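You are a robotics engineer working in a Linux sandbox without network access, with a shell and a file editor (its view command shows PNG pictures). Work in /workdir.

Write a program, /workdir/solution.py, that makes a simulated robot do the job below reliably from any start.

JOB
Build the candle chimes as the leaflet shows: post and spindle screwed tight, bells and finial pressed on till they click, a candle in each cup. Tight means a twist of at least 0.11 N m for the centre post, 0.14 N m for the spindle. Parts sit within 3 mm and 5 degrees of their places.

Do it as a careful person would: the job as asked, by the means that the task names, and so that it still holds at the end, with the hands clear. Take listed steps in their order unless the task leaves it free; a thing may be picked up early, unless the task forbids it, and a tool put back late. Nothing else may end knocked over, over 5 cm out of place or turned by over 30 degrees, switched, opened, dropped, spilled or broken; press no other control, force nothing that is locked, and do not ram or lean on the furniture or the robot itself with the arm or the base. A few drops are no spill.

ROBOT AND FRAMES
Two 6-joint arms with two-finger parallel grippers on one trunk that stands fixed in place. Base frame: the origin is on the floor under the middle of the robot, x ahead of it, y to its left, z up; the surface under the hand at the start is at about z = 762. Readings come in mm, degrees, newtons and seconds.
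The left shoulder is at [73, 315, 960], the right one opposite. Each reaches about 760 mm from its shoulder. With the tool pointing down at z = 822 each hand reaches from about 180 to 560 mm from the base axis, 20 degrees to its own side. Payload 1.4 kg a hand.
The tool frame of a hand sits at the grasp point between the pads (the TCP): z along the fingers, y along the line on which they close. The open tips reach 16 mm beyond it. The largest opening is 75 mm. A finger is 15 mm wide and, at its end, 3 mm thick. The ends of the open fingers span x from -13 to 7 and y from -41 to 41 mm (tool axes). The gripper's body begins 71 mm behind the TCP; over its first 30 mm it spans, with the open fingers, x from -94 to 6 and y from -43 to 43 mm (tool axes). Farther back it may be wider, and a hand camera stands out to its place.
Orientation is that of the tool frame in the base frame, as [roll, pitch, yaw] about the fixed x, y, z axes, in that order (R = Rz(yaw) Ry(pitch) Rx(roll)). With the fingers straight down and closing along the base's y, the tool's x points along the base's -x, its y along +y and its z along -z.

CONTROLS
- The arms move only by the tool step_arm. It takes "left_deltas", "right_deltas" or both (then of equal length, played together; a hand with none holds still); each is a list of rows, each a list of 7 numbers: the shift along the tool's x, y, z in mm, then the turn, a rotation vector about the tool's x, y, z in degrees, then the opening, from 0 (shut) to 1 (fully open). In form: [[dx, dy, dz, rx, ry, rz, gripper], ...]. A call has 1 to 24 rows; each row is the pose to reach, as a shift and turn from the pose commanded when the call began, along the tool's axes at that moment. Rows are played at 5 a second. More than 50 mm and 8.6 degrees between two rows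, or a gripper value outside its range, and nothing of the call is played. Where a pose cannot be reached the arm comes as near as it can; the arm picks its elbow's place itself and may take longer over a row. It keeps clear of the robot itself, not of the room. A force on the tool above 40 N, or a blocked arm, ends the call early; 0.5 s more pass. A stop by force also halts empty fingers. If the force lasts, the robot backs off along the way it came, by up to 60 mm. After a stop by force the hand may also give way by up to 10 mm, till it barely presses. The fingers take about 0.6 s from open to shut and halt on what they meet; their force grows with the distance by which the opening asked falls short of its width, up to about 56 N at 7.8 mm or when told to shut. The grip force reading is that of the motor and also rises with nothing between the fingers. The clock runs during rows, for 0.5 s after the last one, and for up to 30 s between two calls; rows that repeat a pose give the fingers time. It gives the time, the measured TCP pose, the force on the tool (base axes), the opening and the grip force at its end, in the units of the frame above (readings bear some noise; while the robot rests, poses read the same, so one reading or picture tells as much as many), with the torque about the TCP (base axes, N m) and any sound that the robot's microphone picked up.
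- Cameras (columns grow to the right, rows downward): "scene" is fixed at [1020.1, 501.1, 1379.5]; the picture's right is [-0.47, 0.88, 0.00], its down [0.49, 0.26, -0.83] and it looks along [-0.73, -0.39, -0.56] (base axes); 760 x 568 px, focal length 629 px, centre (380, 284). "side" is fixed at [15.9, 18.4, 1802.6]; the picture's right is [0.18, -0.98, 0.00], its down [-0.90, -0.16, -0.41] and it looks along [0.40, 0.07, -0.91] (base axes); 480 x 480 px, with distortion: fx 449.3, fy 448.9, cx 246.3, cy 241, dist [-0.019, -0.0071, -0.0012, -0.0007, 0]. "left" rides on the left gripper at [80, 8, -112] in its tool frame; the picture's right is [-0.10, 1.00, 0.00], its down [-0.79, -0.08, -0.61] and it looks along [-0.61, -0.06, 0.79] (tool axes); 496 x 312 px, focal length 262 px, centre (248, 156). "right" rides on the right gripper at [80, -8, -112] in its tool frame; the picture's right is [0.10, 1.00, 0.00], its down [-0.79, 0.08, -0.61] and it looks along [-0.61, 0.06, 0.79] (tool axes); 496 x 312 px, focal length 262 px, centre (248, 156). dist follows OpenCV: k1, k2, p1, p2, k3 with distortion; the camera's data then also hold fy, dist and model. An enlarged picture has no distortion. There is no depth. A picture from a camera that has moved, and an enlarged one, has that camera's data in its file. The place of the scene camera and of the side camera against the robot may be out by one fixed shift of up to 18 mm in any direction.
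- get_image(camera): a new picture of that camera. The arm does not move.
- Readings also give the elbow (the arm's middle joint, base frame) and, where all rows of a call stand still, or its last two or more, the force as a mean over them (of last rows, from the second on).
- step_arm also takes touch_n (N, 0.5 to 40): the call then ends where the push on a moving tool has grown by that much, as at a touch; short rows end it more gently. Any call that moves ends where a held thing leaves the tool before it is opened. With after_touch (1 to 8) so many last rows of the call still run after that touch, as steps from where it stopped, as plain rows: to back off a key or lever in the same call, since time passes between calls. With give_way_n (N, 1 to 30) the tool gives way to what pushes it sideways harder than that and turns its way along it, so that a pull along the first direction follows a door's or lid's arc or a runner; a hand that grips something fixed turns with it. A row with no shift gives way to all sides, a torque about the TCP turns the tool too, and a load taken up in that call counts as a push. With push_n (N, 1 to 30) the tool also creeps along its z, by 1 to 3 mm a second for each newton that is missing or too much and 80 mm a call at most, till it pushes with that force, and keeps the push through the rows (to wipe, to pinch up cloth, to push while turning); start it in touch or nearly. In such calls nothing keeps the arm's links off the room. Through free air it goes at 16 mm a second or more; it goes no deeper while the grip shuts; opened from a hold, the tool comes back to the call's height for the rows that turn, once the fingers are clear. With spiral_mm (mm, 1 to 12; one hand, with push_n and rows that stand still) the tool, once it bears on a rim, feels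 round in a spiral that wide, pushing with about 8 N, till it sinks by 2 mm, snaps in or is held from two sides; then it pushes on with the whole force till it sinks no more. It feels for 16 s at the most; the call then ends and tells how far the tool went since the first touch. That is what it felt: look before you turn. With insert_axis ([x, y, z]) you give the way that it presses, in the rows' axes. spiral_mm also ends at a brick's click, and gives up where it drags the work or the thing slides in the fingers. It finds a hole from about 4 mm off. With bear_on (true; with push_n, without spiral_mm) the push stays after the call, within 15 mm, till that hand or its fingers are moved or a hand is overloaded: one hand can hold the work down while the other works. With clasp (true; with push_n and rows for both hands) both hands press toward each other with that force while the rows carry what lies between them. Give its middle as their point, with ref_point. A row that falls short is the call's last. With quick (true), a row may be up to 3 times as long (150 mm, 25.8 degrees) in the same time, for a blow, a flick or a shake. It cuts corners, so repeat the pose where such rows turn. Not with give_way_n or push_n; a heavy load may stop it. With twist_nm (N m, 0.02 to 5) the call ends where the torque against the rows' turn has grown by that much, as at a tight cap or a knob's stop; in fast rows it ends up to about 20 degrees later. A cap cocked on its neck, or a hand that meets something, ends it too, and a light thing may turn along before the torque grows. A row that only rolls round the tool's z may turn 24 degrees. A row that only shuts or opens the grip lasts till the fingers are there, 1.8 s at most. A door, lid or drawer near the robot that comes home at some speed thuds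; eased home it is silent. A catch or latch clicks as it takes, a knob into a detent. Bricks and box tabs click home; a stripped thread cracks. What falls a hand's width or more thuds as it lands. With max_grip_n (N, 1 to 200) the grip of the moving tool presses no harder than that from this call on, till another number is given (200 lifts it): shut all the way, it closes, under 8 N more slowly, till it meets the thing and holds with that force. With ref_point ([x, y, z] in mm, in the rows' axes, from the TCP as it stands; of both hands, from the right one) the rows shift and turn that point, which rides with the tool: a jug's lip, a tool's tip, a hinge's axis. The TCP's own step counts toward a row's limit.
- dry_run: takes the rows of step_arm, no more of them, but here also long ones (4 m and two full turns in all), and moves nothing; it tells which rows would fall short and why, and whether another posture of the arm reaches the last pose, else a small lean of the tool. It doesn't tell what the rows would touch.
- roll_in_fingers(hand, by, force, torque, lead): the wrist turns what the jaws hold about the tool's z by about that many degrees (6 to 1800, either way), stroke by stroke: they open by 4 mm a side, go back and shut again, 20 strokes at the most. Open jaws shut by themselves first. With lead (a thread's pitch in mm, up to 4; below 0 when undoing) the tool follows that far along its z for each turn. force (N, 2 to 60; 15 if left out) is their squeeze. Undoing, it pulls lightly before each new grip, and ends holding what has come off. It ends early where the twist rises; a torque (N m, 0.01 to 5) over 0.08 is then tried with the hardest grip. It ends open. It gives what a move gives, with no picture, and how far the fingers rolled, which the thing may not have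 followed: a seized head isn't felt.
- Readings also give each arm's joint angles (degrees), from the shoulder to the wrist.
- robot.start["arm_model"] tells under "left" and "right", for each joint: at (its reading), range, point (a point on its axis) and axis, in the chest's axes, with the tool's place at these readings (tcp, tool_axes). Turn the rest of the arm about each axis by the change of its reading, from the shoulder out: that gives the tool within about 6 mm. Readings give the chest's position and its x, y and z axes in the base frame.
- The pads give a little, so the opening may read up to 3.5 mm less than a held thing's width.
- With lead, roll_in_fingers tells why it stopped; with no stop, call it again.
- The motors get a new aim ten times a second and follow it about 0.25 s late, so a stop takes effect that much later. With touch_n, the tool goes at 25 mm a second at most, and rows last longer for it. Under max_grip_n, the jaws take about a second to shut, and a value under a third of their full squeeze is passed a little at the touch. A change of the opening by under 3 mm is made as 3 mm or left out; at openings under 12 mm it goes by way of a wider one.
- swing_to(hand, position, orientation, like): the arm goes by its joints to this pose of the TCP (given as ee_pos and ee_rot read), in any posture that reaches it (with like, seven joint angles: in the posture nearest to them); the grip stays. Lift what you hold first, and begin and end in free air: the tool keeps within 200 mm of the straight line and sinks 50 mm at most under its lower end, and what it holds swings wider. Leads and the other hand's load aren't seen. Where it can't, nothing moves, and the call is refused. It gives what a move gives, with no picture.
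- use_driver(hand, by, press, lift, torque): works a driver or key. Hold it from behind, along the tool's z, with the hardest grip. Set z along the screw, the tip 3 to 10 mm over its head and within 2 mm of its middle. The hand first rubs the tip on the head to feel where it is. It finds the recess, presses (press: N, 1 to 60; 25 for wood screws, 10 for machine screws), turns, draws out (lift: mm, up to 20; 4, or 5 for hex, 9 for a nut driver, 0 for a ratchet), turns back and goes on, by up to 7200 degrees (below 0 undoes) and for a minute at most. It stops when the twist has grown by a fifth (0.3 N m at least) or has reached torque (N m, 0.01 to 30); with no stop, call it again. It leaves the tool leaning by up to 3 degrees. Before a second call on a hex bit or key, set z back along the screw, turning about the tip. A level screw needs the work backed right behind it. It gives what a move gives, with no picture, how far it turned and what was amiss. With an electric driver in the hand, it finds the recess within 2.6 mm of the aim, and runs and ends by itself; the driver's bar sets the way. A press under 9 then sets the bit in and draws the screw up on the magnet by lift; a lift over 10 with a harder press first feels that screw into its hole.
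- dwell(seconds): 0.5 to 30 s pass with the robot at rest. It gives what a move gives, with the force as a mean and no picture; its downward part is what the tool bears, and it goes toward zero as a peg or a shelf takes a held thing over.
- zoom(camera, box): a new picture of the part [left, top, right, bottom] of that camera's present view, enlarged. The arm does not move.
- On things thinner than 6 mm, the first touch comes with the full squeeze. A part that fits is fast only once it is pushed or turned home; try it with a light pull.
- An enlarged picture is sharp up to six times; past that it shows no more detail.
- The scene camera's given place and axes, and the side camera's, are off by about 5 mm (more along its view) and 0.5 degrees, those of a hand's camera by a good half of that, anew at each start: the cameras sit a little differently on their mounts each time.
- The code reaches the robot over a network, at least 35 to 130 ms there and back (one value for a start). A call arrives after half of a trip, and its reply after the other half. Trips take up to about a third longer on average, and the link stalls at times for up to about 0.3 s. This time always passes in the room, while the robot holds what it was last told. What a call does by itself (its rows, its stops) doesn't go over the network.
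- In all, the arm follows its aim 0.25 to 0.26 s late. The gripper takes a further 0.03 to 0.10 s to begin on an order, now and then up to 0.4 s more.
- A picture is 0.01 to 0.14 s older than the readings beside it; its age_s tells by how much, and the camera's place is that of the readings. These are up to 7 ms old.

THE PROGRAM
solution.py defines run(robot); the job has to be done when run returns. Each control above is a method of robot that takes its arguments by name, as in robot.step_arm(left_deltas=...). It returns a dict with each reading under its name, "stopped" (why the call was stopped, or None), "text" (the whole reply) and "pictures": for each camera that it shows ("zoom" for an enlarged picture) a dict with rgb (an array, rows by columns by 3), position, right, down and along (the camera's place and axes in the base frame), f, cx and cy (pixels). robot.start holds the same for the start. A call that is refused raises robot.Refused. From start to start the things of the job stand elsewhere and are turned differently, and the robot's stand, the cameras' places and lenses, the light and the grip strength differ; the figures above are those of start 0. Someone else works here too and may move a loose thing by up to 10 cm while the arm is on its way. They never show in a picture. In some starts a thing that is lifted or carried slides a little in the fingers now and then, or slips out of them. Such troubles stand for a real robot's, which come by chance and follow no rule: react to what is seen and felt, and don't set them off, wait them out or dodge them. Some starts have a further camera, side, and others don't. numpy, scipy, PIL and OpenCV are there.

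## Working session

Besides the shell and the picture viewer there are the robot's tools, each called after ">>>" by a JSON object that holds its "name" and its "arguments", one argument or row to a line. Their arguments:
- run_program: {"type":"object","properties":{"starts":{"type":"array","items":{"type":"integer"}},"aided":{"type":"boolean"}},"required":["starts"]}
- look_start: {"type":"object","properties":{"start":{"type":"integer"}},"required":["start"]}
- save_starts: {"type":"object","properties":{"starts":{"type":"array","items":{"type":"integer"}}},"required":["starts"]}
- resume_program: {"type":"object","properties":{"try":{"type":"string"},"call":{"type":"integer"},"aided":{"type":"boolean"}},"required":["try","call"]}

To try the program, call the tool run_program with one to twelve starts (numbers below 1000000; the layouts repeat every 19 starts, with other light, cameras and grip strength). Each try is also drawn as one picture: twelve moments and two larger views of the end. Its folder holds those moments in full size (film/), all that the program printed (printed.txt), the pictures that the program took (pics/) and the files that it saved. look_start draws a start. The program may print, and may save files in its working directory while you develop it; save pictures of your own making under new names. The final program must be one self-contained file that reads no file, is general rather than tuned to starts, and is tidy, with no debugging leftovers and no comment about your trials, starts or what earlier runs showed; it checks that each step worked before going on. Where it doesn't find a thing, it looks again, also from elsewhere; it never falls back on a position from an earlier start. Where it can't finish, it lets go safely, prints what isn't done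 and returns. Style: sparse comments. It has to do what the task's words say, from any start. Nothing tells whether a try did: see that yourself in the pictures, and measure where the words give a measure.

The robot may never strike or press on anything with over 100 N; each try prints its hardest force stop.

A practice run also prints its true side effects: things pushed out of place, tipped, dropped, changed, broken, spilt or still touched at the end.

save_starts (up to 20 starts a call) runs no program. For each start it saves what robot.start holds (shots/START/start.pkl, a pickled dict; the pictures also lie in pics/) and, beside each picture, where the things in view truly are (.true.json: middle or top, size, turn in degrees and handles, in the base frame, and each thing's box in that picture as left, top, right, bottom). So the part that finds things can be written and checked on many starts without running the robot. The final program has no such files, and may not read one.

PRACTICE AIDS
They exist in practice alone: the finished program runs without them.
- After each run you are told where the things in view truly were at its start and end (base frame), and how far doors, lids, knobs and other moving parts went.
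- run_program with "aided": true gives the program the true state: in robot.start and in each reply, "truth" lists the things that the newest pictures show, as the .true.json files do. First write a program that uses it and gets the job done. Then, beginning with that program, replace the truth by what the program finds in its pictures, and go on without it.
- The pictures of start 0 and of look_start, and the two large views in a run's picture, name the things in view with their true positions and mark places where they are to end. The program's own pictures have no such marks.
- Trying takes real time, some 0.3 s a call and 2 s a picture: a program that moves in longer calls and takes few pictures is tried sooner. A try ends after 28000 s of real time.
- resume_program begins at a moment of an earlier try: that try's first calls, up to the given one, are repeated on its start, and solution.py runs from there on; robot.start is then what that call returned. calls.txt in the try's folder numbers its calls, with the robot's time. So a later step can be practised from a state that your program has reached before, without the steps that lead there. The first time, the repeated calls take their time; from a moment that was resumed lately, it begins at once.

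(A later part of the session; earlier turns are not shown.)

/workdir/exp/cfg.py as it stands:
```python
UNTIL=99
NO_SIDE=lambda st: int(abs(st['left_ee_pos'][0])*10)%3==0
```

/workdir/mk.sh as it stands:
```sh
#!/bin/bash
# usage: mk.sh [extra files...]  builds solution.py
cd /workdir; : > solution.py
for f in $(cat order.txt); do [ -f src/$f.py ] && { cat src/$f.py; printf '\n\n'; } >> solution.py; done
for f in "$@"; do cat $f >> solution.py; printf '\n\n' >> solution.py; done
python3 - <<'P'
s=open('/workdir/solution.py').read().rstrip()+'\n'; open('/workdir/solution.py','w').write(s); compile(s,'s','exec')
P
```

```bash
cd /workdir && ./mk.sh dev.py exp/cfg.py && cat src/handle.py
```

```text
FINGER_EDGE = np.array([[5.9, 0, 16], [-6.7, 0, 16], [7, 0, -13.4]])

Grip = collections.namedtuple("Grip", "width lowest force leans step")
GRIPS = dict(post=Grip(20.5, 69.0, 25, (0, 15, 30, 45), 45), candle=Grip(12.4, 58.0, 12, (0, 15, 30, 45, 60), 20),
             arm=Grip(18.0, 2.5, 25, (0, -12, 15, 30, 42), 15), bell=Grip(14.0, 16.8, 50, (10, 0, 20, 28, 45), 20),
             wheel=Grip(16.0, 61.0, 25, (0, 15, 30, 45, 55), 20), spindle=Grip(21.0, 1.0, 30, (0, -12, 30, 45, 60), 45),
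             finial=Grip(18.0, 1.5, 50, (12, 20, 25, 30, 36, 45), 20))
Option = collections.namedtuple("Option", "score arm grip stops")
LYING_LEANS = (55, 68, 78, 90, 105, -35, -45)
SLANTS = (0, 18, -18, 36, -36, 54, -54, 70, -70, 86, -86)


class Lost(Trouble):
    def __init__(self, part):
        super().__init__(f"the {part.name} isn't where it was")
        self.part = part


def lying(part):
    return tilt(part.world()) > 45


def grip_on(name, yaw, pitch, beyond=np.inf):
    """The tool's pose in the frame of a part; its fingers reach no farther than beyond past the part's axis."""
    R = tool_rot(yaw, pitch)
    edge = (FINGER_EDGE - PAD) @ R.T
    back = max(0.0, edge[:, 0].max() - beyond)
    over_bar = 3.0 if name == "arm" and yaw % 180 else 0.0
    return pose(UP * (GRIPS[name].lowest + over_bar - edge[:, 2].min()) - R @ PAD - [back, 0, 0], R)


def grips_for(part):
    """Grips in the part's frame, each with how awkward it is."""
    grip, T = GRIPS[part.name], part.world()
    if not lying(part):
        return [(grip_on(part.name, yaw, pitch), abs(pitch - grip.leans[0]))
                for pitch in grip.leans for yaw in range(0, 360, grip.step)]
    down = pose(R=yaw_rot(heading(-T[2, :3])))
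    beyond = apply(T, UP * (grip.lowest + 7))[2] - TABLE - 2
    return [(down @ grip_on(part.name, 0 if pitch > 0 else 180, pitch, beyond), abs(abs(pitch) - 80)) for pitch in LYING_LEANS]


def rough_grips(part):
    """Grips that are only good for moving a part; one that lies may be taken at a slant, the finger passing beside its axis."""
    if not lying(part):
        return grips_for(part)
    grip, T, grips = GRIPS[part.name], part.world(), []
    middle = apply(T, UP * (grip.lowest + 7))
    tips = np.vstack([FINGER_EDGE + [0, side * (grip.width / 2 + 14), 0] for side in (1, -1)])
    for end, slant, pitch, roll in itertools.product((0, 180), SLANTS, (-30, -15, 0, 15, 30, 42), (-10, 0, 10)):
        yaw = heading(T[:3, 2]) + end + slant
        R = yaw_rot(yaw) @ rot([np.radians(roll), 0, 0]) @ tool_rot(0, pitch)
        aside = level(yaw) * (1 if end else -1) * max(0.0, 10 - 12 * np.tan(np.radians(90 - abs(slant))))
        tool = pose(middle + aside - R @ PAD, R)
        tool = shifted(tool, UP * max(0.0, TABLE + 2 - apply(tool, tips)[:, 2].min()))
        grips.append((inv(T) @ tool, abs(pitch) + 2.5 * abs(slant) + 5 * abs(roll)))
    return grips


def headroom(part, G):
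    """How far a grip must be raised for the fingertips to be well over the part."""
    top = apply(part.world(), part.shape.cloud)[:, 2].max()
    return max(45.0, top + 15 - apply(part.world() @ G, FINGER_EDGE)[:, 2].min())


def offset(part, holder, local):
    return inv(holder.world() @ local) @ part.world()


def slant_of(arm, part):
    """By how much a lying part must turn on the table to be square to the fingers."""
    return wrap(heading(arm.tool()[:3, 1]) + 90 - heading(part.world()[:3, 2]), 180) if lying(part) else 0.0


def width_in_fingers(part):
    points = apply(part.T, part.shape.cloud)
    between = points[(np.abs(points[:, 0] - PAD[0]) < 9) & (points[:, 2] > -14) & (points[:, 2] < 13)]
    return np.ptp(between[:, 1]) if len(between) else 0.0


def best_first(rows):
    return sorted((row for row in rows if row[0] is not None), key=lambda row: -row[0])


class Handler(Finder):
    """Takes parts up and sets them down."""

    def __init__(self, robot):
        super().__init__(robot)
        self.rest, self.haunts, self.doubted = None, collections.defaultdict(list), set()

    def rate(self, arm, T, rise, opening, cloud):
        """How good a pose of the tool is, with the way up from it; None if it is not possible."""
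        q, above = arm.solve(T, 5), arm.solve(shifted(T, UP * rise), 4)
        if q is None or above is None or any(max(np.divide(gap(T, bad), (20, 10))) < 1 for bad in arm.refused):
            return None
        room = min(arm.clearance(p, opening, cloud, floor=-6) for p in (q, above))
        slack = min(map(arm.linkage.slack, (q, above)))
        if room < 0.5:
            return None
        twist = 0.03 * abs(np.degrees(q[5])) + 0.1 * abs(np.degrees(q[4]) - 90)
        return 12 * np.log(min(room, 15)) + 6 * np.log(min(slack, 25)) - twist

    def picks(self, arm, part, grips):
        """Scores and grips by which this hand can take the part, best first; of an upright round one, one for each lean."""
        cloud, best = self.cloud(arm, alone=True), {}
        for k, (G, awkward) in enumerate(grips):
            score = self.rate(arm, part.world() @ G, headroom(part, G), GRIPS[part.name].width + 22, cloud)
            key = k if part.name == "arm" or lying(part) else round(tilt(G))
            if score is not None and score - 0.15 * awkward > best.get(key, [-np.inf])[0]:
                best[key] = (score - 0.15 * awkward, G)
        return best_first(best.values())

    def best_seat(self, arm, part, G, seats, rise):
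        """The score and the seat that suit this grip best, or None."""
        cloud = self.cloud(arm, [part], alone=True)
        rated = best_first((self.rate(arm, seat @ G, rise, GRIPS[part.name].width + 10, cloud), seat) for seat in seats)
        return rated[0] if rated else None

    def takes(self, arm, T, rise):
        """Whether the robot would take this pose and the one above it; a refusal is kept in mind."""
        self.park(self.other(arm))
        if all(self.allowed(arm, arm.solve(shifted(T, UP * height))) for height in (0, rise)):
            return True
        arm.refused.append(T)
        return False

    def choose(self, options, *arguments):
        """The best of the options that the robot would take."""
        for arm in self.arms:
            arm.refused.clear()
        for _ in range(6):
            rows = best_first(options(*arguments))[:5]
            best = next((row for row in rows if all(self.takes(row.arm, *stop) for stop in row.stops)), None)
            if best or not rows:
                return best
        return None

    def grip_options(self, part, seats, rise):
        options = []
        for arm in self.arms:
            for here, G in self.picks(arm, part, grips_for(part))[:16]:
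                there = self.best_seat(arm, part, G, seats, rise)
                if there:
                    options.append(Option(here + there[0], arm, G, [(part.world() @ G, headroom(part, G)), (there[1] @ G, rise)]))
        return options

    def onward(self, part, seats, rise):
        """The scores, hands and grips by which the part is best brought to a seat, wherever it may lie."""
        ways = []
        for arm, (G, awkward) in itertools.product(self.arms, grips_for(part)[::1 if lying(part) else 3]):
            there = self.best_seat(arm, part, G, seats, rise)
            if there:
                ways.append((there[0] - 0.15 * awkward, arm, G))
        return [way for arm in self.arms for way in best_first(way for way in ways if way[1] is arm)[:2]]

    def places(self, part, rest, onward):
        """Scores and poses, rest shifted and turned, in which the part has free table around it and can be taken onward."""
        others = cKDTree(np.vstack([apply(thing.world(), thing.shape.cloud)[:, :2] for thing in self.things if thing is not part]))
        clouds = {arm: self.cloud(arm, [part], alone=True) for arm in self.arms}
        middle = apply(rest, (part.shape.corners.min(0) + part.shape.corners.max(0)) / 2)
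        free, places = [], []
        for x, y, yaw in itertools.product(range(240, 520, 35), np.arange(*self.span, 35), range(0, 360, 30)):
            shift = [x, y, middle[2]] - middle
            place = shifted(turned_about(rest, middle, UP * np.radians(yaw)), shift)
            room = others.query(apply(place, part.shape.cloud[::3])[:, :2], distance_upper_bound=50)[0].min()
            free.append((0.2 * min(room - 50, 0) - 0.02 * np.linalg.norm(shift) if room > 19 else None, place))
        free = best_first(free)
        for ease, place in free[:48] + [free[48 + k] for k in self.random.permutation(len(free[48:]))[:140]]:
            again = [(self.rate(arm, place @ G, 45, GRIPS[part.name].width + 22, clouds[arm]), there) for there, arm, G in onward]
            places.append((max((ease + here + there for here, there in again if here is not None), default=None if onward else ease), place))
        return best_first(places)

    def best_place(self, arm, part, G, places):
        """The first of the places at which this hand can well let go of the part, with its score; or None."""
        cloud, best = self.cloud(arm, [part], alone=True), None
        for score, place in places:
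            if best and best[0] > score:
                break
            down = self.rate(arm, place @ G, 45, GRIPS[part.name].width + 18, cloud)
            if down is not None and (best is None or score + min(0.0, down - 36) > best[0]):
                best = (score + min(0.0, down - 36), place)
        return best

    def moving_options(self, part, places):
        options = []
        for arm in self.arms:
            for here, G in self.picks(arm, part, rough_grips(part))[:5]:
                there = self.best_place(arm, part, G, places)
                if there:
                    options.append(Option(there[0] + 0.7 * (here - 44), arm, G, [(part.world() @ G, headroom(part, G)), (there[1] @ G, 45)]))
        return options

    def check(self, arm, part):
        """Make sure that the part is where it is thought to be, from just over it."""
        support = self.watch(arm, [part], self.things)[0]
        if support is None:
            return self.review(part)
        if part.parent is None and (support < 0.6 or lying(part)):
            before = self.belief.save()
            self.forget(part)
            if self.detect(self.chart(arm.name), part, max(0.58, support + 0.08), True):
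                raise Trouble(f"the {part.name} lies otherwise")
            self.belief.restore(before)
            self.things += self.family(part)
        if support < 0.5:
            raise Lost(part)
        return self.review(part)

    def review(self, but=None):
        """See that nothing else that stands loose has been moved."""
        view = self.shoot(self.fixed[0])
        for thing in self.things:
            loose = thing.parent is None or (thing.name == "candle" and thing.parent is self.base)
            if not loose or thing in (self.leaflet, but, *self.doubted) or self.seen_share(self.fixed[0], thing) < 0.8:
                continue
            if not self.match(view, thing, 0.4) and not any(self.look(camera, [thing])[0] for camera in self.fixed):
                self.doubted.add(thing)
                raise Lost(thing)

    def approach(self, arm, part, G):
        """Bring the open hand down around the part, looking on the way."""
        self.park(self.other(arm))
        self.jaws(arm, GRIPS[part.name].width + 24)
        self.travel(arm, self.over(arm, part.world() @ G, headroom(part, G)))
        self.check(arm, part)
        for height in (16, 2):
            if self.line(arm, shifted(part.world() @ G, UP * height), step=8, touch_n=18):
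                raise Trouble(f"the hand met something over the {part.name}")
            if self.look(arm.name, [part], self.things if height > 2 else ())[0] == 0 and not self.second_look([part])[0]:
                raise Lost(part)
        self.settle(arm, part.world() @ G, 1.0, 3)

    def firm(self, arm, part):
        """Whether the fingers hold the part squarely and where they should."""
        return -4.5 < arm.opening - GRIPS[part.name].width < 3 and abs(slant_of(arm, part)) < 12

    def close(self, arm, part, force):
        self.jaws(arm, 0, rest=3, max_grip_n=force)
        if arm.opening < 2.5:
            self.haunts[part] = []
            raise Lost(part)
        if not -4.5 < arm.opening - GRIPS[part.name].width < 3 + 0.3 * abs(slant_of(arm, part)):
            raise Trouble(f"the fingers missed the {part.name}")

    def grasp(self, arm, part, G):
        self.approach(arm, part, G)
        self.close(arm, part, GRIPS[part.name].force)
        self.rest = part.world()
        self.haunts[part] = [(part.parent, part.T)] if part.parent else []
        self.belief.hand_over(part, arm.hand)
        arm.held, arm.held_at = part, arm.opening
        pad, slant = arm.tool() @ pose(PAD), slant_of(arm, part)
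        if abs(slant) > (45 if arm.opening < GRIPS[part.name].width + 1.5 else 8):
            return self.belief.loosen(part, doubt([2, 3, 1], [3, 3, 10]), pad)
        part.T = inv(arm.tool()) @ turned_about(part.world(), pad[:3, 3], UP * np.radians(slant))
        self.belief.loosen(part, doubt([0.8, 3, 0.8], [3, 1.5, 5]), pad)
        for z in (0, 20):
            point = apply(part.T, apply(inv(part.T), PAD) * UP + UP * z)
            M = (at_frame(arm.tool() @ pose(point)) @ self.belief.relative(part, arm.hand))[1:2]
            self.belief.measure(M, -point[1:2], [0.3])

    def lift(self, arm, part, G):
        self.grasp(arm, part, G)
        self.rise(arm, 44)
        if not self.look(arm.name, [part])[0]:
            self.refit(arm)

    def refit(self, arm):
        """Find the held part anew, as it may have slid along or swung in the fingers. Tells whether it was found."""
        part, chart, before = arm.held, self.chart(arm.name), self.belief.save()
        start, pad = part.world(), arm.tool() @ pose(PAD)
        guesses = []
        for swing in range(-80, 81, 8):
            T = turned_about(start, pad[:3, 3], pad[:3, 1] * np.radians(swing))
            part.T = inv(arm.tool()) @ T
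            shifts = np.array([T[:3, 2] * along + np.cross(T[:3, 2], pad[:3, 1]) * across
                               for along in range(-50, 15, 2) for across in (-6, -3, 0, 3, 6)])
            scores = chart.score(*outline([part], chart.view.eye()), shifts, 1.5)
            guesses.append((scores.max(), inv(arm.tool()) @ shifted(T, shifts[scores.argmax()])))
        best = (0.55, before)
        for _, T in best_first(guesses)[:4]:
            self.belief.restore(before)
            self.belief.put(part, T, doubt([2.5, 1, 2.5], [1.5, 4, 1.5]), arm.hand)
            support = self.match(chart.live, part) or 0.0
            if support > best[0] and abs(width_in_fingers(part) - arm.opening) < 6:
                best = (support, self.belief.save())
        self.belief.restore(best[1])
        return best[1] is not before

    def take(self, part, seats, rise):
        """Get the part into a hand that can bring it to one of the seats, laying it anew first if need be."""
        for arm in self.arms:
            if arm.held is part:
                if self.firm(arm, part) and self.best_seat(arm, part, inv(part.T), seats, rise - 10):
                    return arm
                self.put_aside(arm)
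        direct = self.choose(self.grip_options, part, seats, rise)
        if (direct is None or direct.score < 68) and part.parent is None:
            if self.move(part, self.onward(part, seats, rise), direct.score + 8 if direct else -np.inf):
                direct = self.choose(self.grip_options, part, seats, rise)
        if direct is None:
            raise Trouble(f"no way to take the {part.name}")
        self.lift(direct.arm, part, direct.grip)
        return direct.arm

    def move(self, part, onward, least=-np.inf):
        """Lay the part where it can be taken in one of the onward ways, if that scores at least so much."""
        places = self.places(part, part.world(), onward)
        best = self.choose(self.moving_options, part, places)
        if best is None or best.score < least:
            return False
        self.lift(best.arm, part, best.grip)
        self.put_aside(best.arm, places)
        return True

    def put_aside(self, arm, places=None):
        """Set the held part down on the table as it lay before."""
        part = arm.held
        rest = shifted(self.rest, UP * (TABLE - apply(self.rest, part.shape.corners)[:, 2].min()))
        best = self.best_place(arm, part, inv(part.T), places or self.places(part, rest, []))
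        if best is None:
            raise Trouble(f"no place to set the {part.name} down")
        place = best[1]
        self.travel(arm, shifted(place @ inv(part.T), UP * 45))
        self.look(arm.name, [part])
        self.line(arm, shifted(self.aim(arm, place), UP * 8), step=8, touch_n=18)
        self.sink(arm, Node(np.eye(4)), place)
        self.release(arm, None, doubt([3, 3, 3], [4, 4, 6]))
        if not lying(part):
            self.belief.tie(part, None, place, [np.inf, np.inf, 0.3, 0.3, 0.3, np.inf])
        self.check(arm, part)

    def aim(self, arm, seat):
        """The tool's pose that puts the held part on the seat; one that is round keeps its heading."""
        T = arm.held.world()
        R = seat[:3, :3] if arm.held.name == "arm" else rot(np.cross(T[:3, 2], seat[:3, 2])) @ T[:3, :3]
        return pose(seat[:3, 3], R) @ inv(arm.held.T)

    def sink(self, arm, holder, local):
        """Go down in short steps till the part is seated or something holds it up."""
        def height():
            return arm.held.world()[2, 3] - (holder.world() @ local)[2, 3]

        goal = height()
        while goal > -3.5 and height() - goal < 5.5:
            goal = max(goal - 3.0, -3.5)
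            self.line(arm, shifted(self.aim(arm, holder.world() @ local), UP * goal), step=1.6, rest=0)

    def release(self, arm, holder, cov):
        part, G = arm.held, inv(arm.held.T)
        self.belief.hand_over(part, holder)
        arm.held = None
        self.command(arm, [arm.q + arm.lead / 2])
        self.jaws(arm, GRIPS[part.name].width + 16, rest=3)
        self.belief.loosen(part, cov, pose(part.middle()))
        if self.rise(arm, headroom(part, G)):
            self.back_off(arm)
```

```bash
cd /workdir && cat src/find.py
```

```text
Rest = collections.namedtuple("Rest", "tilt period step")
UPRIGHT = Rest(0, 360, 360)
RESTS = dict(base=[UPRIGHT], rack=[Rest(0, 180, 7.5)], wheel=[Rest(0, 40, 10)], post=[UPRIGHT, Rest(91, 360, 8)],
             arm=[Rest(0, 180, 7.5)], spindle=[Rest(90, 360, 10), UPRIGHT], finial=[Rest(95, 360, 15), UPRIGHT],
             bell=[UPRIGHT, Rest(110, 360, 24)], candle=[Rest(90, 360, 8), UPRIGHT])
CORES = dict(base=9, rack=26, wheel=60, post=83, arm=6, spindle=8, finial=15, bell=12, candle=50)
SPINS = dict(base=range(0, 90, 15), post=(0, 15, 30), wheel=(0, 40, 80))
SLOTS = (-67.5, -22.5, 22.5, 67.5)
TALLEST = 145.0
NORMALS = [level(22.5 * k)[:2] for k in range(16)]


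class Missing(Trouble):
    pass


def within_reach(points):
    return (points[..., 0] > 150) & (points[..., 0] < 760) & (np.abs(points[..., 1]) < 620)


class Chart:
    """A picture made ready for a search: its edges by kind and direction, and where the robot hides the table."""

    def __init__(self, view, screens, arm):
        self.live, self.view, self.arm, self.q = view, copy.copy(view), arm, arm and arm.q
        self.refresh()
        self.grid = np.stack(np.meshgrid(*(np.arange(n, dtype=np.float32) for n in view.size)), -1)
        coarse = self.grid[2::4, 2::4]
        rays = view.ray(coarse.reshape(-1, 2))
        hidden = blocked(screens, view.eye() + rays * 24, view.eye() + rays * 1500, -3) > 0
        self.hidden = cv2.resize(hidden.reshape(coarse.shape[:2]).astype(np.uint8), view.size, interpolation=cv2.INTER_NEAREST) > 0
        jumps = np.array([np.linalg.norm(self.step(view.colour, n), axis=2) for n in NORMALS])
        strongest = jumps.max(0) + 1e-3
        self.plain = [np.uint8(255 * jump / (jump + 7) * (jump / strongest) ** 3) for jump in jumps]
        self.edges, self.widened = {}, {}

    def refresh(self):
        """Place the camera where it stood for this picture, by all that has been learnt since."""
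        T = self.live.camera.T
        self.view.camera = Node(self.arm.tool(self.q) @ T if self.arm else T)

    def step(self, image, n):
        inner, outer = (cv2.remap(image, self.grid + np.float32(s * n), None, cv2.INTER_LINEAR, None, cv2.BORDER_REPLICATE)
                        for s in (-1, 1))
        return inner - outer

    def widen(self, kind, radius):
        """The edges around brass, wax or anything, by direction, made thicker by this many pixels."""
        if kind not in self.edges:
            shares = (0.8 if kind == 2 else 0.1 + 0.9 * np.clip(self.step(self.view.tint[..., kind], 2.5 * n) / 0.13, 0, 1)
                      for n in NORMALS)
            self.edges[kind] = [np.uint8(plain * share) for plain, share in zip(self.plain, shares)]
        if (kind, radius) not in self.widened:
            self.widened = dict(list(self.widened.items())[-2:])
            self.widened[kind, radius] = np.array([cv2.dilate(e, np.ones((2 * radius + 1,) * 2)) for e in self.edges[kind]])
        return self.widened[kind, radius]

    def score(self, points, across, stuff, shifts, tolerance):
        """How well an outline lies on the picture's edges at each shift; what is out of view counts little."""
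        view = self.view
        uv, depth = view.pixels(points + shifts[:, None])
        normal = view.pixels(points + across + shifts.mean(0))[0] - view.pixels(points + shifts.mean(0))[0]
        direction = np.round(np.arctan2(normal[:, 1], normal[:, 0]) * 8 / np.pi).astype(int) % 16
        radius = int(np.clip(round(tolerance * view.f / max(np.median(depth), 100)), 1, 7))
        u, v = np.moveaxis(np.clip(np.round(uv), 0, view.size - 1).astype(int), -1, 0)
        kinds = np.select([(stuff == BRASS) | (stuff == WOOD), stuff == WAX], [0, 1], 2)
        strength = np.zeros(u.shape)
        for kind in np.unique(kinds):
            k = kinds == kind
            strength[:, k] = self.widen(kind, radius)[direction[k], v[:, k], u[:, k]] / 255
        return np.where(view.inside(uv, 3) & (depth > 30) & ~self.hidden[v, u], strength, 0.2).mean(1)

    def spots(self, name, known):
        """Pixels of this part's colour that no known thing accounts for."""
        tint = self.view.tint
        if name == "bell":
            dark = np.uint8(np.clip((tint[..., 2] + 2.1) * 200, 0, 255))
            mask = (dark > cv2.medianBlur(dark, 41) + 12.0) & (tint[..., 0] < 0.16) & (tint[..., 1] < 0.2)
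        else:
            mask = tint[..., 1] > 0.2 if name == "candle" else tint[..., 0] > 0.16
        stride = 3 if name in ("base", "rack") else 2
        mask = (cv2.dilate(mask.astype(np.uint8), np.ones((5, 5), np.uint8)) > 0) & ~self.hidden
        uv = self.grid[::stride, ::stride][mask[::stride, ::stride]]
        ground = self.view.at_height(uv, TABLE + 5)
        uv, ground = (a[np.linalg.norm(ground - self.view.eye(), axis=1) < 2000] for a in (uv, ground))
        return uv[blocked(known, np.broadcast_to(self.view.eye(), ground.shape), ground, -2) == 0]

    def guesses(self, family, known, rests):
        """Scores and poses, best first, in which the first body, with those that it carries, may lie on the table."""
        body, found = family[0], []
        uv, core = self.spots(body.name, known), UP * CORES[body.name]
        for rest in rests:
            R = rot([0, np.radians(rest.tilt), 0])
            height = TABLE - ((body.shape.corners - core) @ R.T)[:, 2].min()
            places = self.view.at_height(uv, height)
            places = places[within_reach(places)]
            tiles = np.unique(np.round(places[:, :2] / 130), axis=0, return_inverse=True)[1].ravel()
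            for tile, yaw in itertools.product(np.unique(tiles), np.arange(0, rest.period, rest.step)):
                here = places[tiles == tile]
                body.T = pose(here.mean(0), yaw_rot(yaw) @ R) @ pose(-core)
                scores = self.score(*outline(family, self.view.eye()), here - here.mean(0), 1.5 + np.ptp(body.shape.corners) / 90)
                found.append((float(scores.max()), shifted(body.T, here[scores.argmax()] - here.mean(0))))
        return sorted(found, key=lambda guess: -guess[0])


def outline(family, eye):
    """Points on the outer outline of these bodies, the outward direction there, and their stuff."""
    parts = []
    for body in family:
        T = body.world()
        rows = body.shape.edges(apply(inv(T), eye), np.ptp(body.shape.corners) / 22)
        parts.append(np.c_[apply(T, rows[:, :3]), rows[:, 3:6] @ T[:3, :3].T, rows[:, 6:9] @ T[:3, :3].T, rows[:, 10]])
    rows = np.vstack(parts)
    rows = rows[np.any(rows[:, 6:9] != 0, axis=1)]
    p = rows[:, :3]
    back = (eye - p) / np.linalg.norm(eye - p, axis=1)[:, None]
    across = np.cross(back, rows[:, 3:6])
    across *= (np.sign((across * rows[:, 6:9]).sum(1)) / np.maximum(np.linalg.norm(across, axis=1), 1e-9))[:, None]
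    keep = np.flatnonzero(blocked(family, p + 1.5 * across - 300 * back, p + 1.5 * across + 300 * back) == 0)
    keep = keep[np.linspace(0, len(keep) - 1, min(len(keep), 110)).astype(int)]
    return p[keep], across[keep], rows[keep, 9].astype(int)


def leaflet_pose(charts):
    """The pose at which the rim of the leaflet's card lies best on the edges of all these pictures."""
    corners = np.array([(-210, -96, 0), (210, -96, 0), (210, 54, 265), (-210, 54, 265)], float)
    sides = list(zip(corners, np.roll(corners, -1, axis=0)))
    rim = np.vstack([np.linspace(a, b, 20)[1:-1] for a, b in sides])
    across = np.repeat([unit((a + b) / 2 - corners.mean(0)) for a, b in sides], 18, axis=0)
    best = (0.0, np.array([700.0, 0.0, TABLE]), -90.0)
    for step, counts, turns in ((12, (20, 32), np.arange(-40, 41, 4)), (4, (4, 4), np.arange(-4, 5))):
        _, middle, heading_so_far = best
        shifts = np.array(list(itertools.product(*(range(-n, n + 1) for n in counts), [0]))) * step
        options = []
        for yaw in heading_so_far + turns:
            R = yaw_rot(yaw)
            scores = np.mean([chart.score(rim @ R.T + middle, across @ R.T, np.full(len(rim), PAPER), shifts, 0.4 * step + 2)
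                              for chart in charts], axis=0)
            options.append((float(scores.max()), middle + shifts[scores.argmax()], yaw))
        best = max(options, key=lambda option: option[0])
    return pose(best[1], yaw_rot(best[2]))


class Finder(Cell):
    """Finds the parts on the table."""

    def __init__(self, robot):
        super().__init__(robot)
        names = ["base", "leaflet", "rack", "wheel", "post", "arm", "spindle", "finial"] + ["bell"] * 2 + ["candle"] * 4
        self.parts = [self.belief.add(Node(np.eye(4), None, self.shapes[name], name), doubt(1, 1)) for name in names]
        self.base, self.leaflet, self.rack = self.parts[:3]
        self.span = None
        for candle, x in zip(self.named("candle"), SLOTS):
            self.belief.put(candle, pose([x, 0, 6]), doubt([0.8, 0.8, 0.4], [1, 1, 1]), self.rack)

    def named(self, name):
        return [part for part in self.parts if part.name == name]

    def family(self, part):
        return [part] + [other for other in self.parts if part in other.chain()[1:]]

    def missing(self):
        return [part for part in self.parts if part not in self.things and part.parent is None and part is not self.leaflet]

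    def forget(self, part):
        self.things = [thing for thing in self.things if part not in thing.chain()]

    def chart(self, camera):
        arm = next((arm for arm in self.arms if arm.name == camera), None)
        return Chart(self.shoot(camera), [body for body in self.bodies() if body not in self.things], arm)

    def suppose(self, part, T, view):
        """Put the part where a picture suggests, sure of its place in that picture alone."""
        lying = tilt(T) > 45
        self.belief.put(part, T, doubt([30, 30, 0.5 if lying else 0.15], [2, 2, 7] if lying else [0.15, 0.15, 6]))
        core = UP * CORES[part.name]
        scale = view.f / np.linalg.norm(apply(T, core) - view.eye())
        self.belief.measure(pixel_rates(self.belief, view, part, core), np.zeros(2), np.full(2, 2 * scale + 1))

    def stands_apart(self, view, part):
        """Whether most of what lies around the part in the picture is bare table."""
        points, across, _ = outline([part], view.eye())
        uv = view.pixels(points + 5 * across)[0]
        rays = view.ray(uv)
        others = [body for body in self.bodies() if body is not part]
        free = view.inside(uv) & (blocked(others, view.eye() + 24 * rays, view.at_height(uv, TABLE + 1), -2) == 0)
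        tint = view.tint[uv[free, 1].astype(int), uv[free, 0].astype(int)]
        return np.all(tint < [0.05, 0.2, -1.45], axis=1).sum() > 0.6 * max(free.sum(), len(uv) / 2)

    def fit_family(self, view, part):
        supports = [self.match(view, body, 0.35) for body in self.family(part)]
        if part is self.rack and len(supports) > 1:
            return min(support or 0.0 for support in supports[1:])
        if part.name in ("spindle", "finial", "bell", "candle") and not self.stands_apart(view, part):
            return 0.0
        return supports[0] or 0.0

    def confirm(self, chart, part, poses, least):
        """Try these poses on an enlarged picture and keep the best, if the picture bears it out."""
        before, camera, share = self.belief.save(), chart.live.camera.name, 0.45 if self.things else 0.8
        self.things += self.family(part)
        self.suppose(part, poses[0], chart.live)
        view = self.shoot(camera, self.family(part)) if self.seen_share(camera, part) > share else None
        best = (least, None)
        for T in poses if view else []:
            self.belief.restore(before)
            self.suppose(part, T, chart.live)
            support = self.fit_family(view, part)
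            if support > best[0]:
                best = (support, self.belief.save())
        self.belief.restore(best[1] or before)
        if best[1] is None:
            self.forget(part)
        return best[1] is not None

    def detect(self, chart, part, least, fallen=False):
        chart.refresh()
        guesses = chart.guesses(self.family(part), self.things, RESTS[part.name][:None if fallen else 1])
        core = UP * CORES[part.name]
        for _ in range(3):
            if not guesses or guesses[0][0] < least - 0.18:
                return False
            top, first = guesses[0]
            near = [np.linalg.norm(apply(T, core) - apply(first, core)) < 30 for _, T in guesses]
            poses = []
            for score, T in itertools.compress(guesses, near):
                if score > 0.75 * top and len(poses) < 3 and all(gap(T, other)[1] > 35 for other in poses):
                    poses.append(T)
            poses = [P for T in poses for P in spun(T, SPINS.get(part.name, [0]) if tilt(T) < 45 else [0])]
            if self.confirm(chart, part, poses, least):
                return True
            guesses = [guess for guess, close in zip(guesses, near) if not close]
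        return False

    def azimuth(self, arm, point):
        return heading(point - arm.mount[:3, 3])

    def visit(self, arm, point, yaw, pitch):
        """Point the hand's camera at this point from a safe height, as near to that yaw and pitch as can be."""
        cloud, load = self.cloud(arm, alone=True), self.load(arm)
        for share, more, distance in itertools.product((1, 0.5), (0, 15, 30), (310, 360, 420)):
            R = tool_rot(self.azimuth(arm, point) + yaw * share, pitch + more)
            T = pose(point - R @ (arm.camera.T[:3, 3] + distance * unit([-0.36, 0, 1])), R)
            q = arm.solve(T, 5)
            if q is not None and arm.clearance(q, arm.opening, cloud, load, self.floor) > 35:
                with contextlib.suppress(Trouble):
                    self.park(self.other(arm))
                    self.travel(arm, T, 30)
                    return True
        return False

    def scan(self, camera, least, fallen):
        chart = self.chart(camera)
        for thing in self.things:
            if thing.name in ("base", "wheel", "post", "arm"):
                self.match(chart.live, thing, 0.6)
        for part in self.missing():
            self.detect(chart, part, least, fallen)

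    def search(self, near, fallen):
        """Look for what is missing, with the fixed cameras and then from place to place with those on the hands."""
        spots = [np.array([x, y, TABLE]) for x in (250, 410, 560) for y in (-300, -110, 90, 290, 480)]
        spots.sort(key=lambda spot: np.linalg.norm(spot - near) + 400 * ((spot[1] > 0) != (near[1] > 0)) * (not fallen))
        for least, yaw in ((0.68, 0), (0.58, 45)):
            for place in self.fixed + spots:
                if not self.missing():
                    return
                if isinstance(place, str):
                    self.scan(place, least, fallen)
                    continue
                arm = self.arms[int(place[1] < 0)]
                if self.visit(arm, place, yaw * arm.sign, 0):
                    self.scan(arm.name, least, fallen)
            for arm in self.arms:
                self.park(arm)
        if self.missing():
            raise Missing("it can't find the " + " or the ".join(part.name for part in self.missing()))

    def sweep(self, turn):
        """Find everything, and learn how the arms and cameras truly stand against it."""
        charts, self.floor = [], TALLEST

        def take(camera):
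            charts.append(self.chart(camera))
            if self.base not in self.things:
                self.detect(charts[-1], self.base, 0.7)
            elif self.seen_share(camera, self.base) > 0.8:
                self.match(charts[-1].live, self.base, 0.6)

        def place_leaflet():
            for chart in charts:
                chart.refresh()
            self.leaflet.T = leaflet_pose(charts)

        for arm in self.arms:
            self.park(arm)
        for camera in self.fixed[::-1]:
            take(camera)
        for arm in self.arms:
            for x, y, z, pitch in ((230, 130, 990, -4), (250, 90, 1000, 20), (285, 90, 990, 48)):
                self.travel(arm, pose([x, y * arm.sign, z], tool_rot((turn - 15) * arm.sign, pitch)))
                take(arm.name)
            self.park(arm)
        place_leaflet()
        self.things.append(self.leaflet)
        for arm in self.arms:
            if self.base in self.things and self.visit(arm, self.base.middle(), turn, 10):
                take(arm.name)
        for arm in self.arms:
            self.park(arm)
        self.search(np.array([400, 200, TABLE]), turn != 0)
        self.floor, supports = 0.0, []
        for arm in self.arms:
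            for yaw, pitch in ((0, 25), (-55, 5), (55, 5)):
                if self.visit(arm, self.base.middle(), yaw, pitch):
                    supports += self.look(arm.name, [self.base], self.things)
        if sum(support is not None and support > 0.6 for support in supports) <= len(supports) / 2:
            raise Missing("its cameras disagree about the base")
        place_leaflet()
        across = [thing.middle()[1] for thing in self.things]
        self.span = (min(across), max(across))

    def survey(self):
        """Sweep the table, and if that doesn't add up, begin anew with other views."""
        fresh = self.belief.save()
        for turn in (0, 18):
            with contextlib.suppress(Trouble):
                return self.sweep(turn)
            self.belief.restore(fresh)
            self.things = []
            self.call("dwell", seconds=0.5)
        return self.sweep(-18)
```

```bash
cd /workdir && cat src/cell.py
```

```text
class Trouble(Exception):
    pass


class Slipped(Trouble):
    pass


class Cell:
    """The robot, what is believed about the table, and moving and looking among it."""

    def __init__(self, robot):
        self.robot, self.belief, self.shapes = robot, Belief(), make_shapes()
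        self.random = np.random.default_rng(0)
        self.arms = [Arm(side, robot.start, self.belief) for side in ("left", "right")]
        self.cameras = {arm.name: arm.camera for arm in self.arms}
        self.frames = {}
        for name, picture in robot.start["pictures"].items():
            if name not in self.cameras:
                self.cameras[name] = self.belief.add(Node(picture_pose(picture), name=name), doubt(10, 0.6))
            self.frames[name] = View(picture, self.cameras[name])
        self.fixed = [name for name in self.cameras if name not in ("left", "right")]
        self.stand = Node(np.eye(4), None, Shape(20).box(*STAND, DARK, False)
                          .box((-40, -40, 858), (40, 40, 1500), DARK, False), "stand")
        self.things, self.sounds, self.floor = [], [], 0.0

    def other(self, arm):
        return self.arms[1 - self.arms.index(arm)]

    def bodies(self):
        return self.things + [self.stand] + [body for arm in self.arms for body in arm.bodies()]

    def cloud(self, arm, without=(), alone=False):
        bodies = self.things + [self.stand] + ([] if alone else self.other(arm).bodies())
        return np.vstack([apply(b.world(), b.shape.cloud) for b in bodies if b is not arm.held and b not in without])

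    def call(self, name, **arguments):
        try:
            reply = getattr(self.robot, name)(**{k: v for k, v in arguments.items() if v is not None})
        except self.robot.Refused as refusal:
            raise Trouble(f"{name} was refused: {refusal}")
        if "heard" in reply:
            self.sounds.append(str(reply["heard"]))
        if "left_ee_pos" in reply:
            for arm in self.arms:
                arm.read(reply)
        return reply

    def rows(self, arm, aims):
        here = inv(arm.linkage.forward(arm.aimed))
        steps = [here @ arm.linkage.forward(q) for q in aims]
        return [[*map(float, T[:3, 3]), *map(float, np.degrees(rotvec(T[:3, :3]))), arm.grip] for T in steps]

    def command(self, arm, aims, **options):
        """Aim the motors at these joint angles, a row each. Gives why the arm stopped short, or None."""
        path = [arm.aimed]
        for q in aims:
            count = int(max(np.divide(gap(arm.linkage.forward(path[-1]), arm.linkage.forward(q)), (46, 8.2))) * 1.01) + 1
            path += list(np.linspace(path[-1], q, count + 1)[1:])
        path = path[1:]
        while path:
            rows = list(itertools.takewhile(lambda row: np.linalg.norm(row[3:6]) < 170, self.rows(arm, path[:24])))
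            reply = self.call("step_arm", **{arm.name + "_deltas": rows}, **options)
            arm.aimed, path = path[len(rows) - 1], path[len(rows):]
            stop = reply["stopped"] or ("out of reach" if "out of reach" in reply["text"] else None)
            if stop:
                if "now the measured one" not in stop:
                    self.anchor(arm, reply)
                arm.aimed, arm.lead = arm.q, np.zeros(6)
            if arm.held and (abs(arm.opening - arm.held_at) > 2.5 or "left the tool" in (stop or "")):
                raise Slipped(f"the {arm.held.name} has slipped")
            if stop:
                return stop
        return None

    def anchor(self, arm, reply):
        """Make the commanded pose the measured one."""
        position, orientation, like = ([float(v) for v in reply[arm.name + key]] for key in ("_ee_pos", "_ee_rot", "_joint angles"))
        with contextlib.suppress(Trouble):
            self.call("swing_to", hand=arm.name, position=position, orientation=orientation, like=like)

    def allowed(self, arm, q):
        """Whether the robot would take this posture, which it doesn't too near its own body."""
        rows = self.rows(arm, np.linspace(arm.aimed, q, 7)[1:])
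        short = re.search(r"fall short: ([^(]*)\(([^;]*)", self.call("dry_run", **{arm.name + "_deltas": rows})["text"])
        return not short or str(len(rows)) not in short.group(1) or "at its end" in short.group(2)

    def play(self, arm, path, rest=1, push=None, **options):
        """Go through these joint readings, aiming past them by what friction holds back and by a push (newtons, point)."""
        far = np.clip(np.abs(np.degrees(path[-1] - arm.q)) / 3, 0, 1)
        lead = (1 - far) * arm.lead + far * arm.FRICTION * np.sign(path[-1] - ([arm.q] + path)[-min(len(path), 5) - 1])
        old = arm.aimed - arm.q
        leads = [lead + (push[0] * arm.bend(q, push[1]) if push else 0) for q in path]
        aims = [q + old + (leads[k] - old) * min(1, (k + 1) / min(len(path), 3)) for k, q in enumerate(path)]
        stop = self.command(arm, aims + aims[-1:] * rest, **options)
        if not stop and not push:
            arm.lead = np.clip((lead + arm.aimed - arm.q) / 2, -0.016, 0.016)
        return stop

    def straight(self, arm, A, B, step=30.0, turn=7.0, slack=0.0):
        """Joint readings along a straight line of the tool, or None if it leaves the arm's reach."""
        distance, angle = gap(A, B)
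        count = int(max(distance / step, angle / turn)) + 1
        path = [arm.solve(blend(A, B, (k + 1) / count), slack) for k in range(count)]
        return None if any(q is None for q in path) else path

    def line(self, arm, T, step=30.0, turn=7.0, **options):
        path = self.straight(arm, arm.tool(), T, step, turn, slack=-4.0)
        if path is None:
            raise Trouble("out of reach")
        return self.play(arm, path, **options)

    def settle(self, arm, T, within=0.8, tries=4):
        for _ in range(tries):
            distance, angle = gap(arm.tool(), T)
            if distance < within and angle < 0.7 * within:
                break
            if self.line(arm, T, step=8, touch_n=18 if distance > 6 else None):
                break

    def jaws(self, arm, width, rest=1, **options):
        arm.grip = float(np.clip(width / Arm.STROKE, 0, 1))
        self.command(arm, [arm.aimed] * rest, **options)

    def load(self, arm):
        if arm.held is None:
            return None
        low, high = arm.held.shape.corners.min(0), arm.held.shape.corners.max(0)
        return Shape(99).box(low, high, DARK, False), arm.held.T

    def between(self, arm, a, b, step):
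        """Readings from a to b, so close that no part of the hand goes much farther than step between them."""
        distance = np.abs(b - a) @ [420, 420, 380, 240, 170, 110]
        count = int(0.75 * distance / step) + 1
        return [a + (b - a) * (k + 1) / count for k in range(count)]

    def route(self, arm, goal, margin):
        """Corners of a way in joint space that keeps the margin, or what its ends allow of it."""
        cloud, load, start = self.cloud(arm), self.load(arm), arm.q
        ends = [(arm.tool(q), arm.clearance(q, arm.opening, cloud, load, self.floor)) for q in (start, goal)]

        def free(q):
            T = arm.tool(q)
            need = min(margin, *(room - 1.5 + 0.12 * max(0.0, sum(gap(T, end)) - 15) for end, room in ends))
            return arm.clearance(q, arm.opening, cloud, load, self.floor) >= need

        def clear(a, b):
            path = self.between(arm, a, b, 14)
            return all(free(path[k]) for k in self.random.permutation(len(path)))

        if clear(start, goal):
            return [start, goal]
        trees = [[(start, None)], [(goal, None)]]
        spread = np.radians([18, 18, 22, 30, 12, 25])
        for attempt in range(700):
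            grown, far = trees[attempt % 2], trees[1 - attempt % 2]
            seed = grown[self.random.integers(len(grown))][0]
            if attempt < 12 or self.random.random() < 0.3:
                q = arm.solve(shifted(arm.tool(seed), self.random.normal([-10, 0, 55], [25, 25, 30])), 4)
            else:
                q = seed + (far[0][0] - seed) * self.random.random() * 0.6 + self.random.normal(0, spread) * self.random.random()
            if q is None or arm.linkage.slack(q) < 4 or not free(q):
                continue
            near = min(grown, key=lambda n: np.abs(n[0] - q).sum())
            if not clear(near[0], q):
                continue
            grown.append((q, near))
            for link in sorted(far, key=lambda n: np.abs(n[0] - q).sum())[:2]:
                if clear(q, link[0]):
                    corners = (ancestors(grown[-1])[::-1] + ancestors(link))[::1 if grown is trees[0] else -1]
                    k = 0
                    while k < len(corners) - 2:
                        if clear(corners[k], corners[k + 2]):
                            del corners[k + 1]
                        else:
                            k += 1
                    return corners
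        return None

    def travel(self, arm, T, margin=24.0):
        goal = arm.solve(T, -4)
        if goal is None:
            raise Trouble("out of reach")
        corners = self.route(arm, goal, margin) or self.route(arm, goal, margin / 2)
        if corners is None:
            raise Trouble("no free way")
        path = []
        for a, b in zip(corners[:-1], corners[1:]):
            fine = self.between(arm, a, b, 3)
            poses, last = [arm.linkage.forward(q) for q in fine], arm.linkage.forward(a)
            for k, q in enumerate(fine):
                ease = min(1.0, 0.45 + min(k, len(fine) - k) / 35)
                if k == len(fine) - 1 or max(np.divide(gap(last, poses[k + 1]), (42, 7.8))) > ease:
                    path.append(q)
                    last = poses[k]
        if self.play(arm, path):
            raise Trouble("the arm was stopped on its way")

    def rise(self, arm, height):
        """Go straight up by this much, or as far of it as the arm reaches."""
        for part in (1, 0.75, 0.5, 0.25):
            path = self.straight(arm, arm.tool(), shifted(arm.tool(), UP * height * part), 10, slack=-4.0)
            if path:
                return self.play(arm, path)
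        return "out of reach"

    def over(self, arm, T, height):
        """The pose raised by this height, and leaning away from the shoulder if the arm needs that to reach it."""
        above = shifted(T, UP * height)
        axis = unit(np.cross(T[:3, 3] - arm.mount[:3, 3], UP))
        leaning = [turned_about(above, above[:3, 3], axis * np.radians(lean)) for lean in range(0, 30, 4)]
        return next((P for P in leaning if arm.solve(P, 3) is not None), above)

    def back_off(self, arm):
        """Go up till the hand is clear of everything."""
        for _ in range(4):
            if arm.clearance(arm.q, arm.opening, self.cloud(arm), self.load(arm)) > 28:
                break
            self.line(arm, self.over(arm, arm.tool(), 28), step=10)

    def park(self, arm):
        T = pose([250, 470 * arm.sign, 985], tool_rot(40 * arm.sign, 10))
        if gap(arm.tool(), T)[0] > 60:
            self.travel(arm, T)

    def shoot(self, camera, bodies=None, margin=8.0):
        """A picture, enlarged to these bodies with a margin in mm; None if they are out of view."""
        frame = self.frames[camera]
        if bodies is None:
            return View(self.call("get_image", camera=camera)["pictures"][camera], frame.camera)
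        uv, depth = frame.pixels(np.vstack([apply(b.world(), b.shape.corners) for b in bodies]))
        if depth.min() < 20 or frame.inside(uv).mean() < 0.2:
            return None
        M = pixel_rates(self.belief, frame, bodies[0], bodies[0].shape.corners.mean(0))
        pad = margin * frame.f / depth.mean() + 2.5 * np.sqrt(np.diag(M @ self.belief.P @ M.T))
        low, high = np.maximum(uv.min(0) - pad, 0), np.minimum(uv.max(0) + pad, frame.size)
        half = frame.size * np.clip(((high - low) / frame.size).max(), 1 / 6, 1) / 2
        middle = np.clip((low + high) / 2, half, frame.size - half)
        box = [*map(float, middle - half), *map(float, middle + half)]
        return View(self.call("zoom", camera=camera, box=box)["pictures"]["zoom"], frame.camera)

    def seen_share(self, camera, body):
        """The share of the body's surface that nothing else hides from the camera."""
        frame = self.frames[camera]
        points = apply(body.world(), body.shape.cloud[::len(body.shape.cloud) // 60 + 1])
        uv, depth = frame.pixels(points)
        back = (frame.eye() - points) / np.linalg.norm(frame.eye() - points, axis=1)[:, None]
        hidden = blocked([b for b in self.bodies() if b is not body], points + back, frame.eye() - back * 24)
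        return float(np.mean(frame.inside(uv, 4) & (depth > 30) & (hidden == 0)))

    def match(self, view, body, least=0.45):
        """Fit a body to a picture, and keep the result only if the picture bears it out. Gives its support."""
        saved = self.belief.save()
        trace = register(self.belief, view, body, self.bodies())
        if trace is None or trace.support() < least or trace.surprise > 6.5:
            self.belief.restore(saved)
            return None if trace is None else 0.0
        return trace.support()

    def follow(self, view, body):
        """Match a body, allowing that it may have slid in the fingers or on the table."""
        before, hand = self.belief.save(), next((arm for arm in self.arms if arm.held is body), None)
        firm = self.match(view, body, 0.33 if hand else 0.45)
        if firm is None or firm > 0.72:
            return firm
        after = self.belief.save()
        self.belief.restore(before)
        if hand:
            self.belief.loosen(body, doubt([4, 0.2, 4], [1, 8, 2]), hand.tool() @ pose(PAD))
        else:
            root = body.chain()[-1]
            self.belief.loosen(root, doubt([7, 7, 0], [0, 0, 6]), pose(root.middle()))
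        slid = self.match(view, body, max(0.5, firm + 0.1))
        if not slid:
            self.belief.restore(after)
        return slid or firm

    def look(self, camera, bodies, also=()):
        """Measure the bodies, and others that happen to be in the picture. Gives the support of each."""
        view = self.shoot(camera, bodies)
        if view is None:
            return [None] * len(bodies)
        for arm in self.arms:
            if arm.name == camera:
                for finger in arm.fingers:
                    self.match(view, finger, 0.6)
        support = {body: self.follow(view, body) for body in sorted(bodies, key=lambda b: -len(b.shape.cloud))}
        for body in also if set(support.values()) != {0.0} else []:
            if body not in bodies and body.name not in ("leaflet", "rack"):
                self.match(view, body, 0.55)
        return [support[body] for body in bodies]

    def second_look(self, bodies):
        """Measure the bodies with the fixed camera that sees them best."""
        shares = {camera: min(self.seen_share(camera, body) for body in bodies) for camera in self.fixed}
        camera = max(shares, key=shares.get)
        return self.look(camera, bodies) if shares[camera] > 0.2 else [None] * len(bodies)

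    def watch(self, arm, bodies, also=()):
        """The better support of each body from two cameras; None for one that neither has in view."""
        pairs = zip(self.look(arm.name, bodies, also), self.second_look(bodies))
        return [max((s for s in pair if s is not None), default=None) for pair in pairs]


def ancestors(node):
    return [node[0]] + (ancestors(node[1]) if node[1] else [])
```

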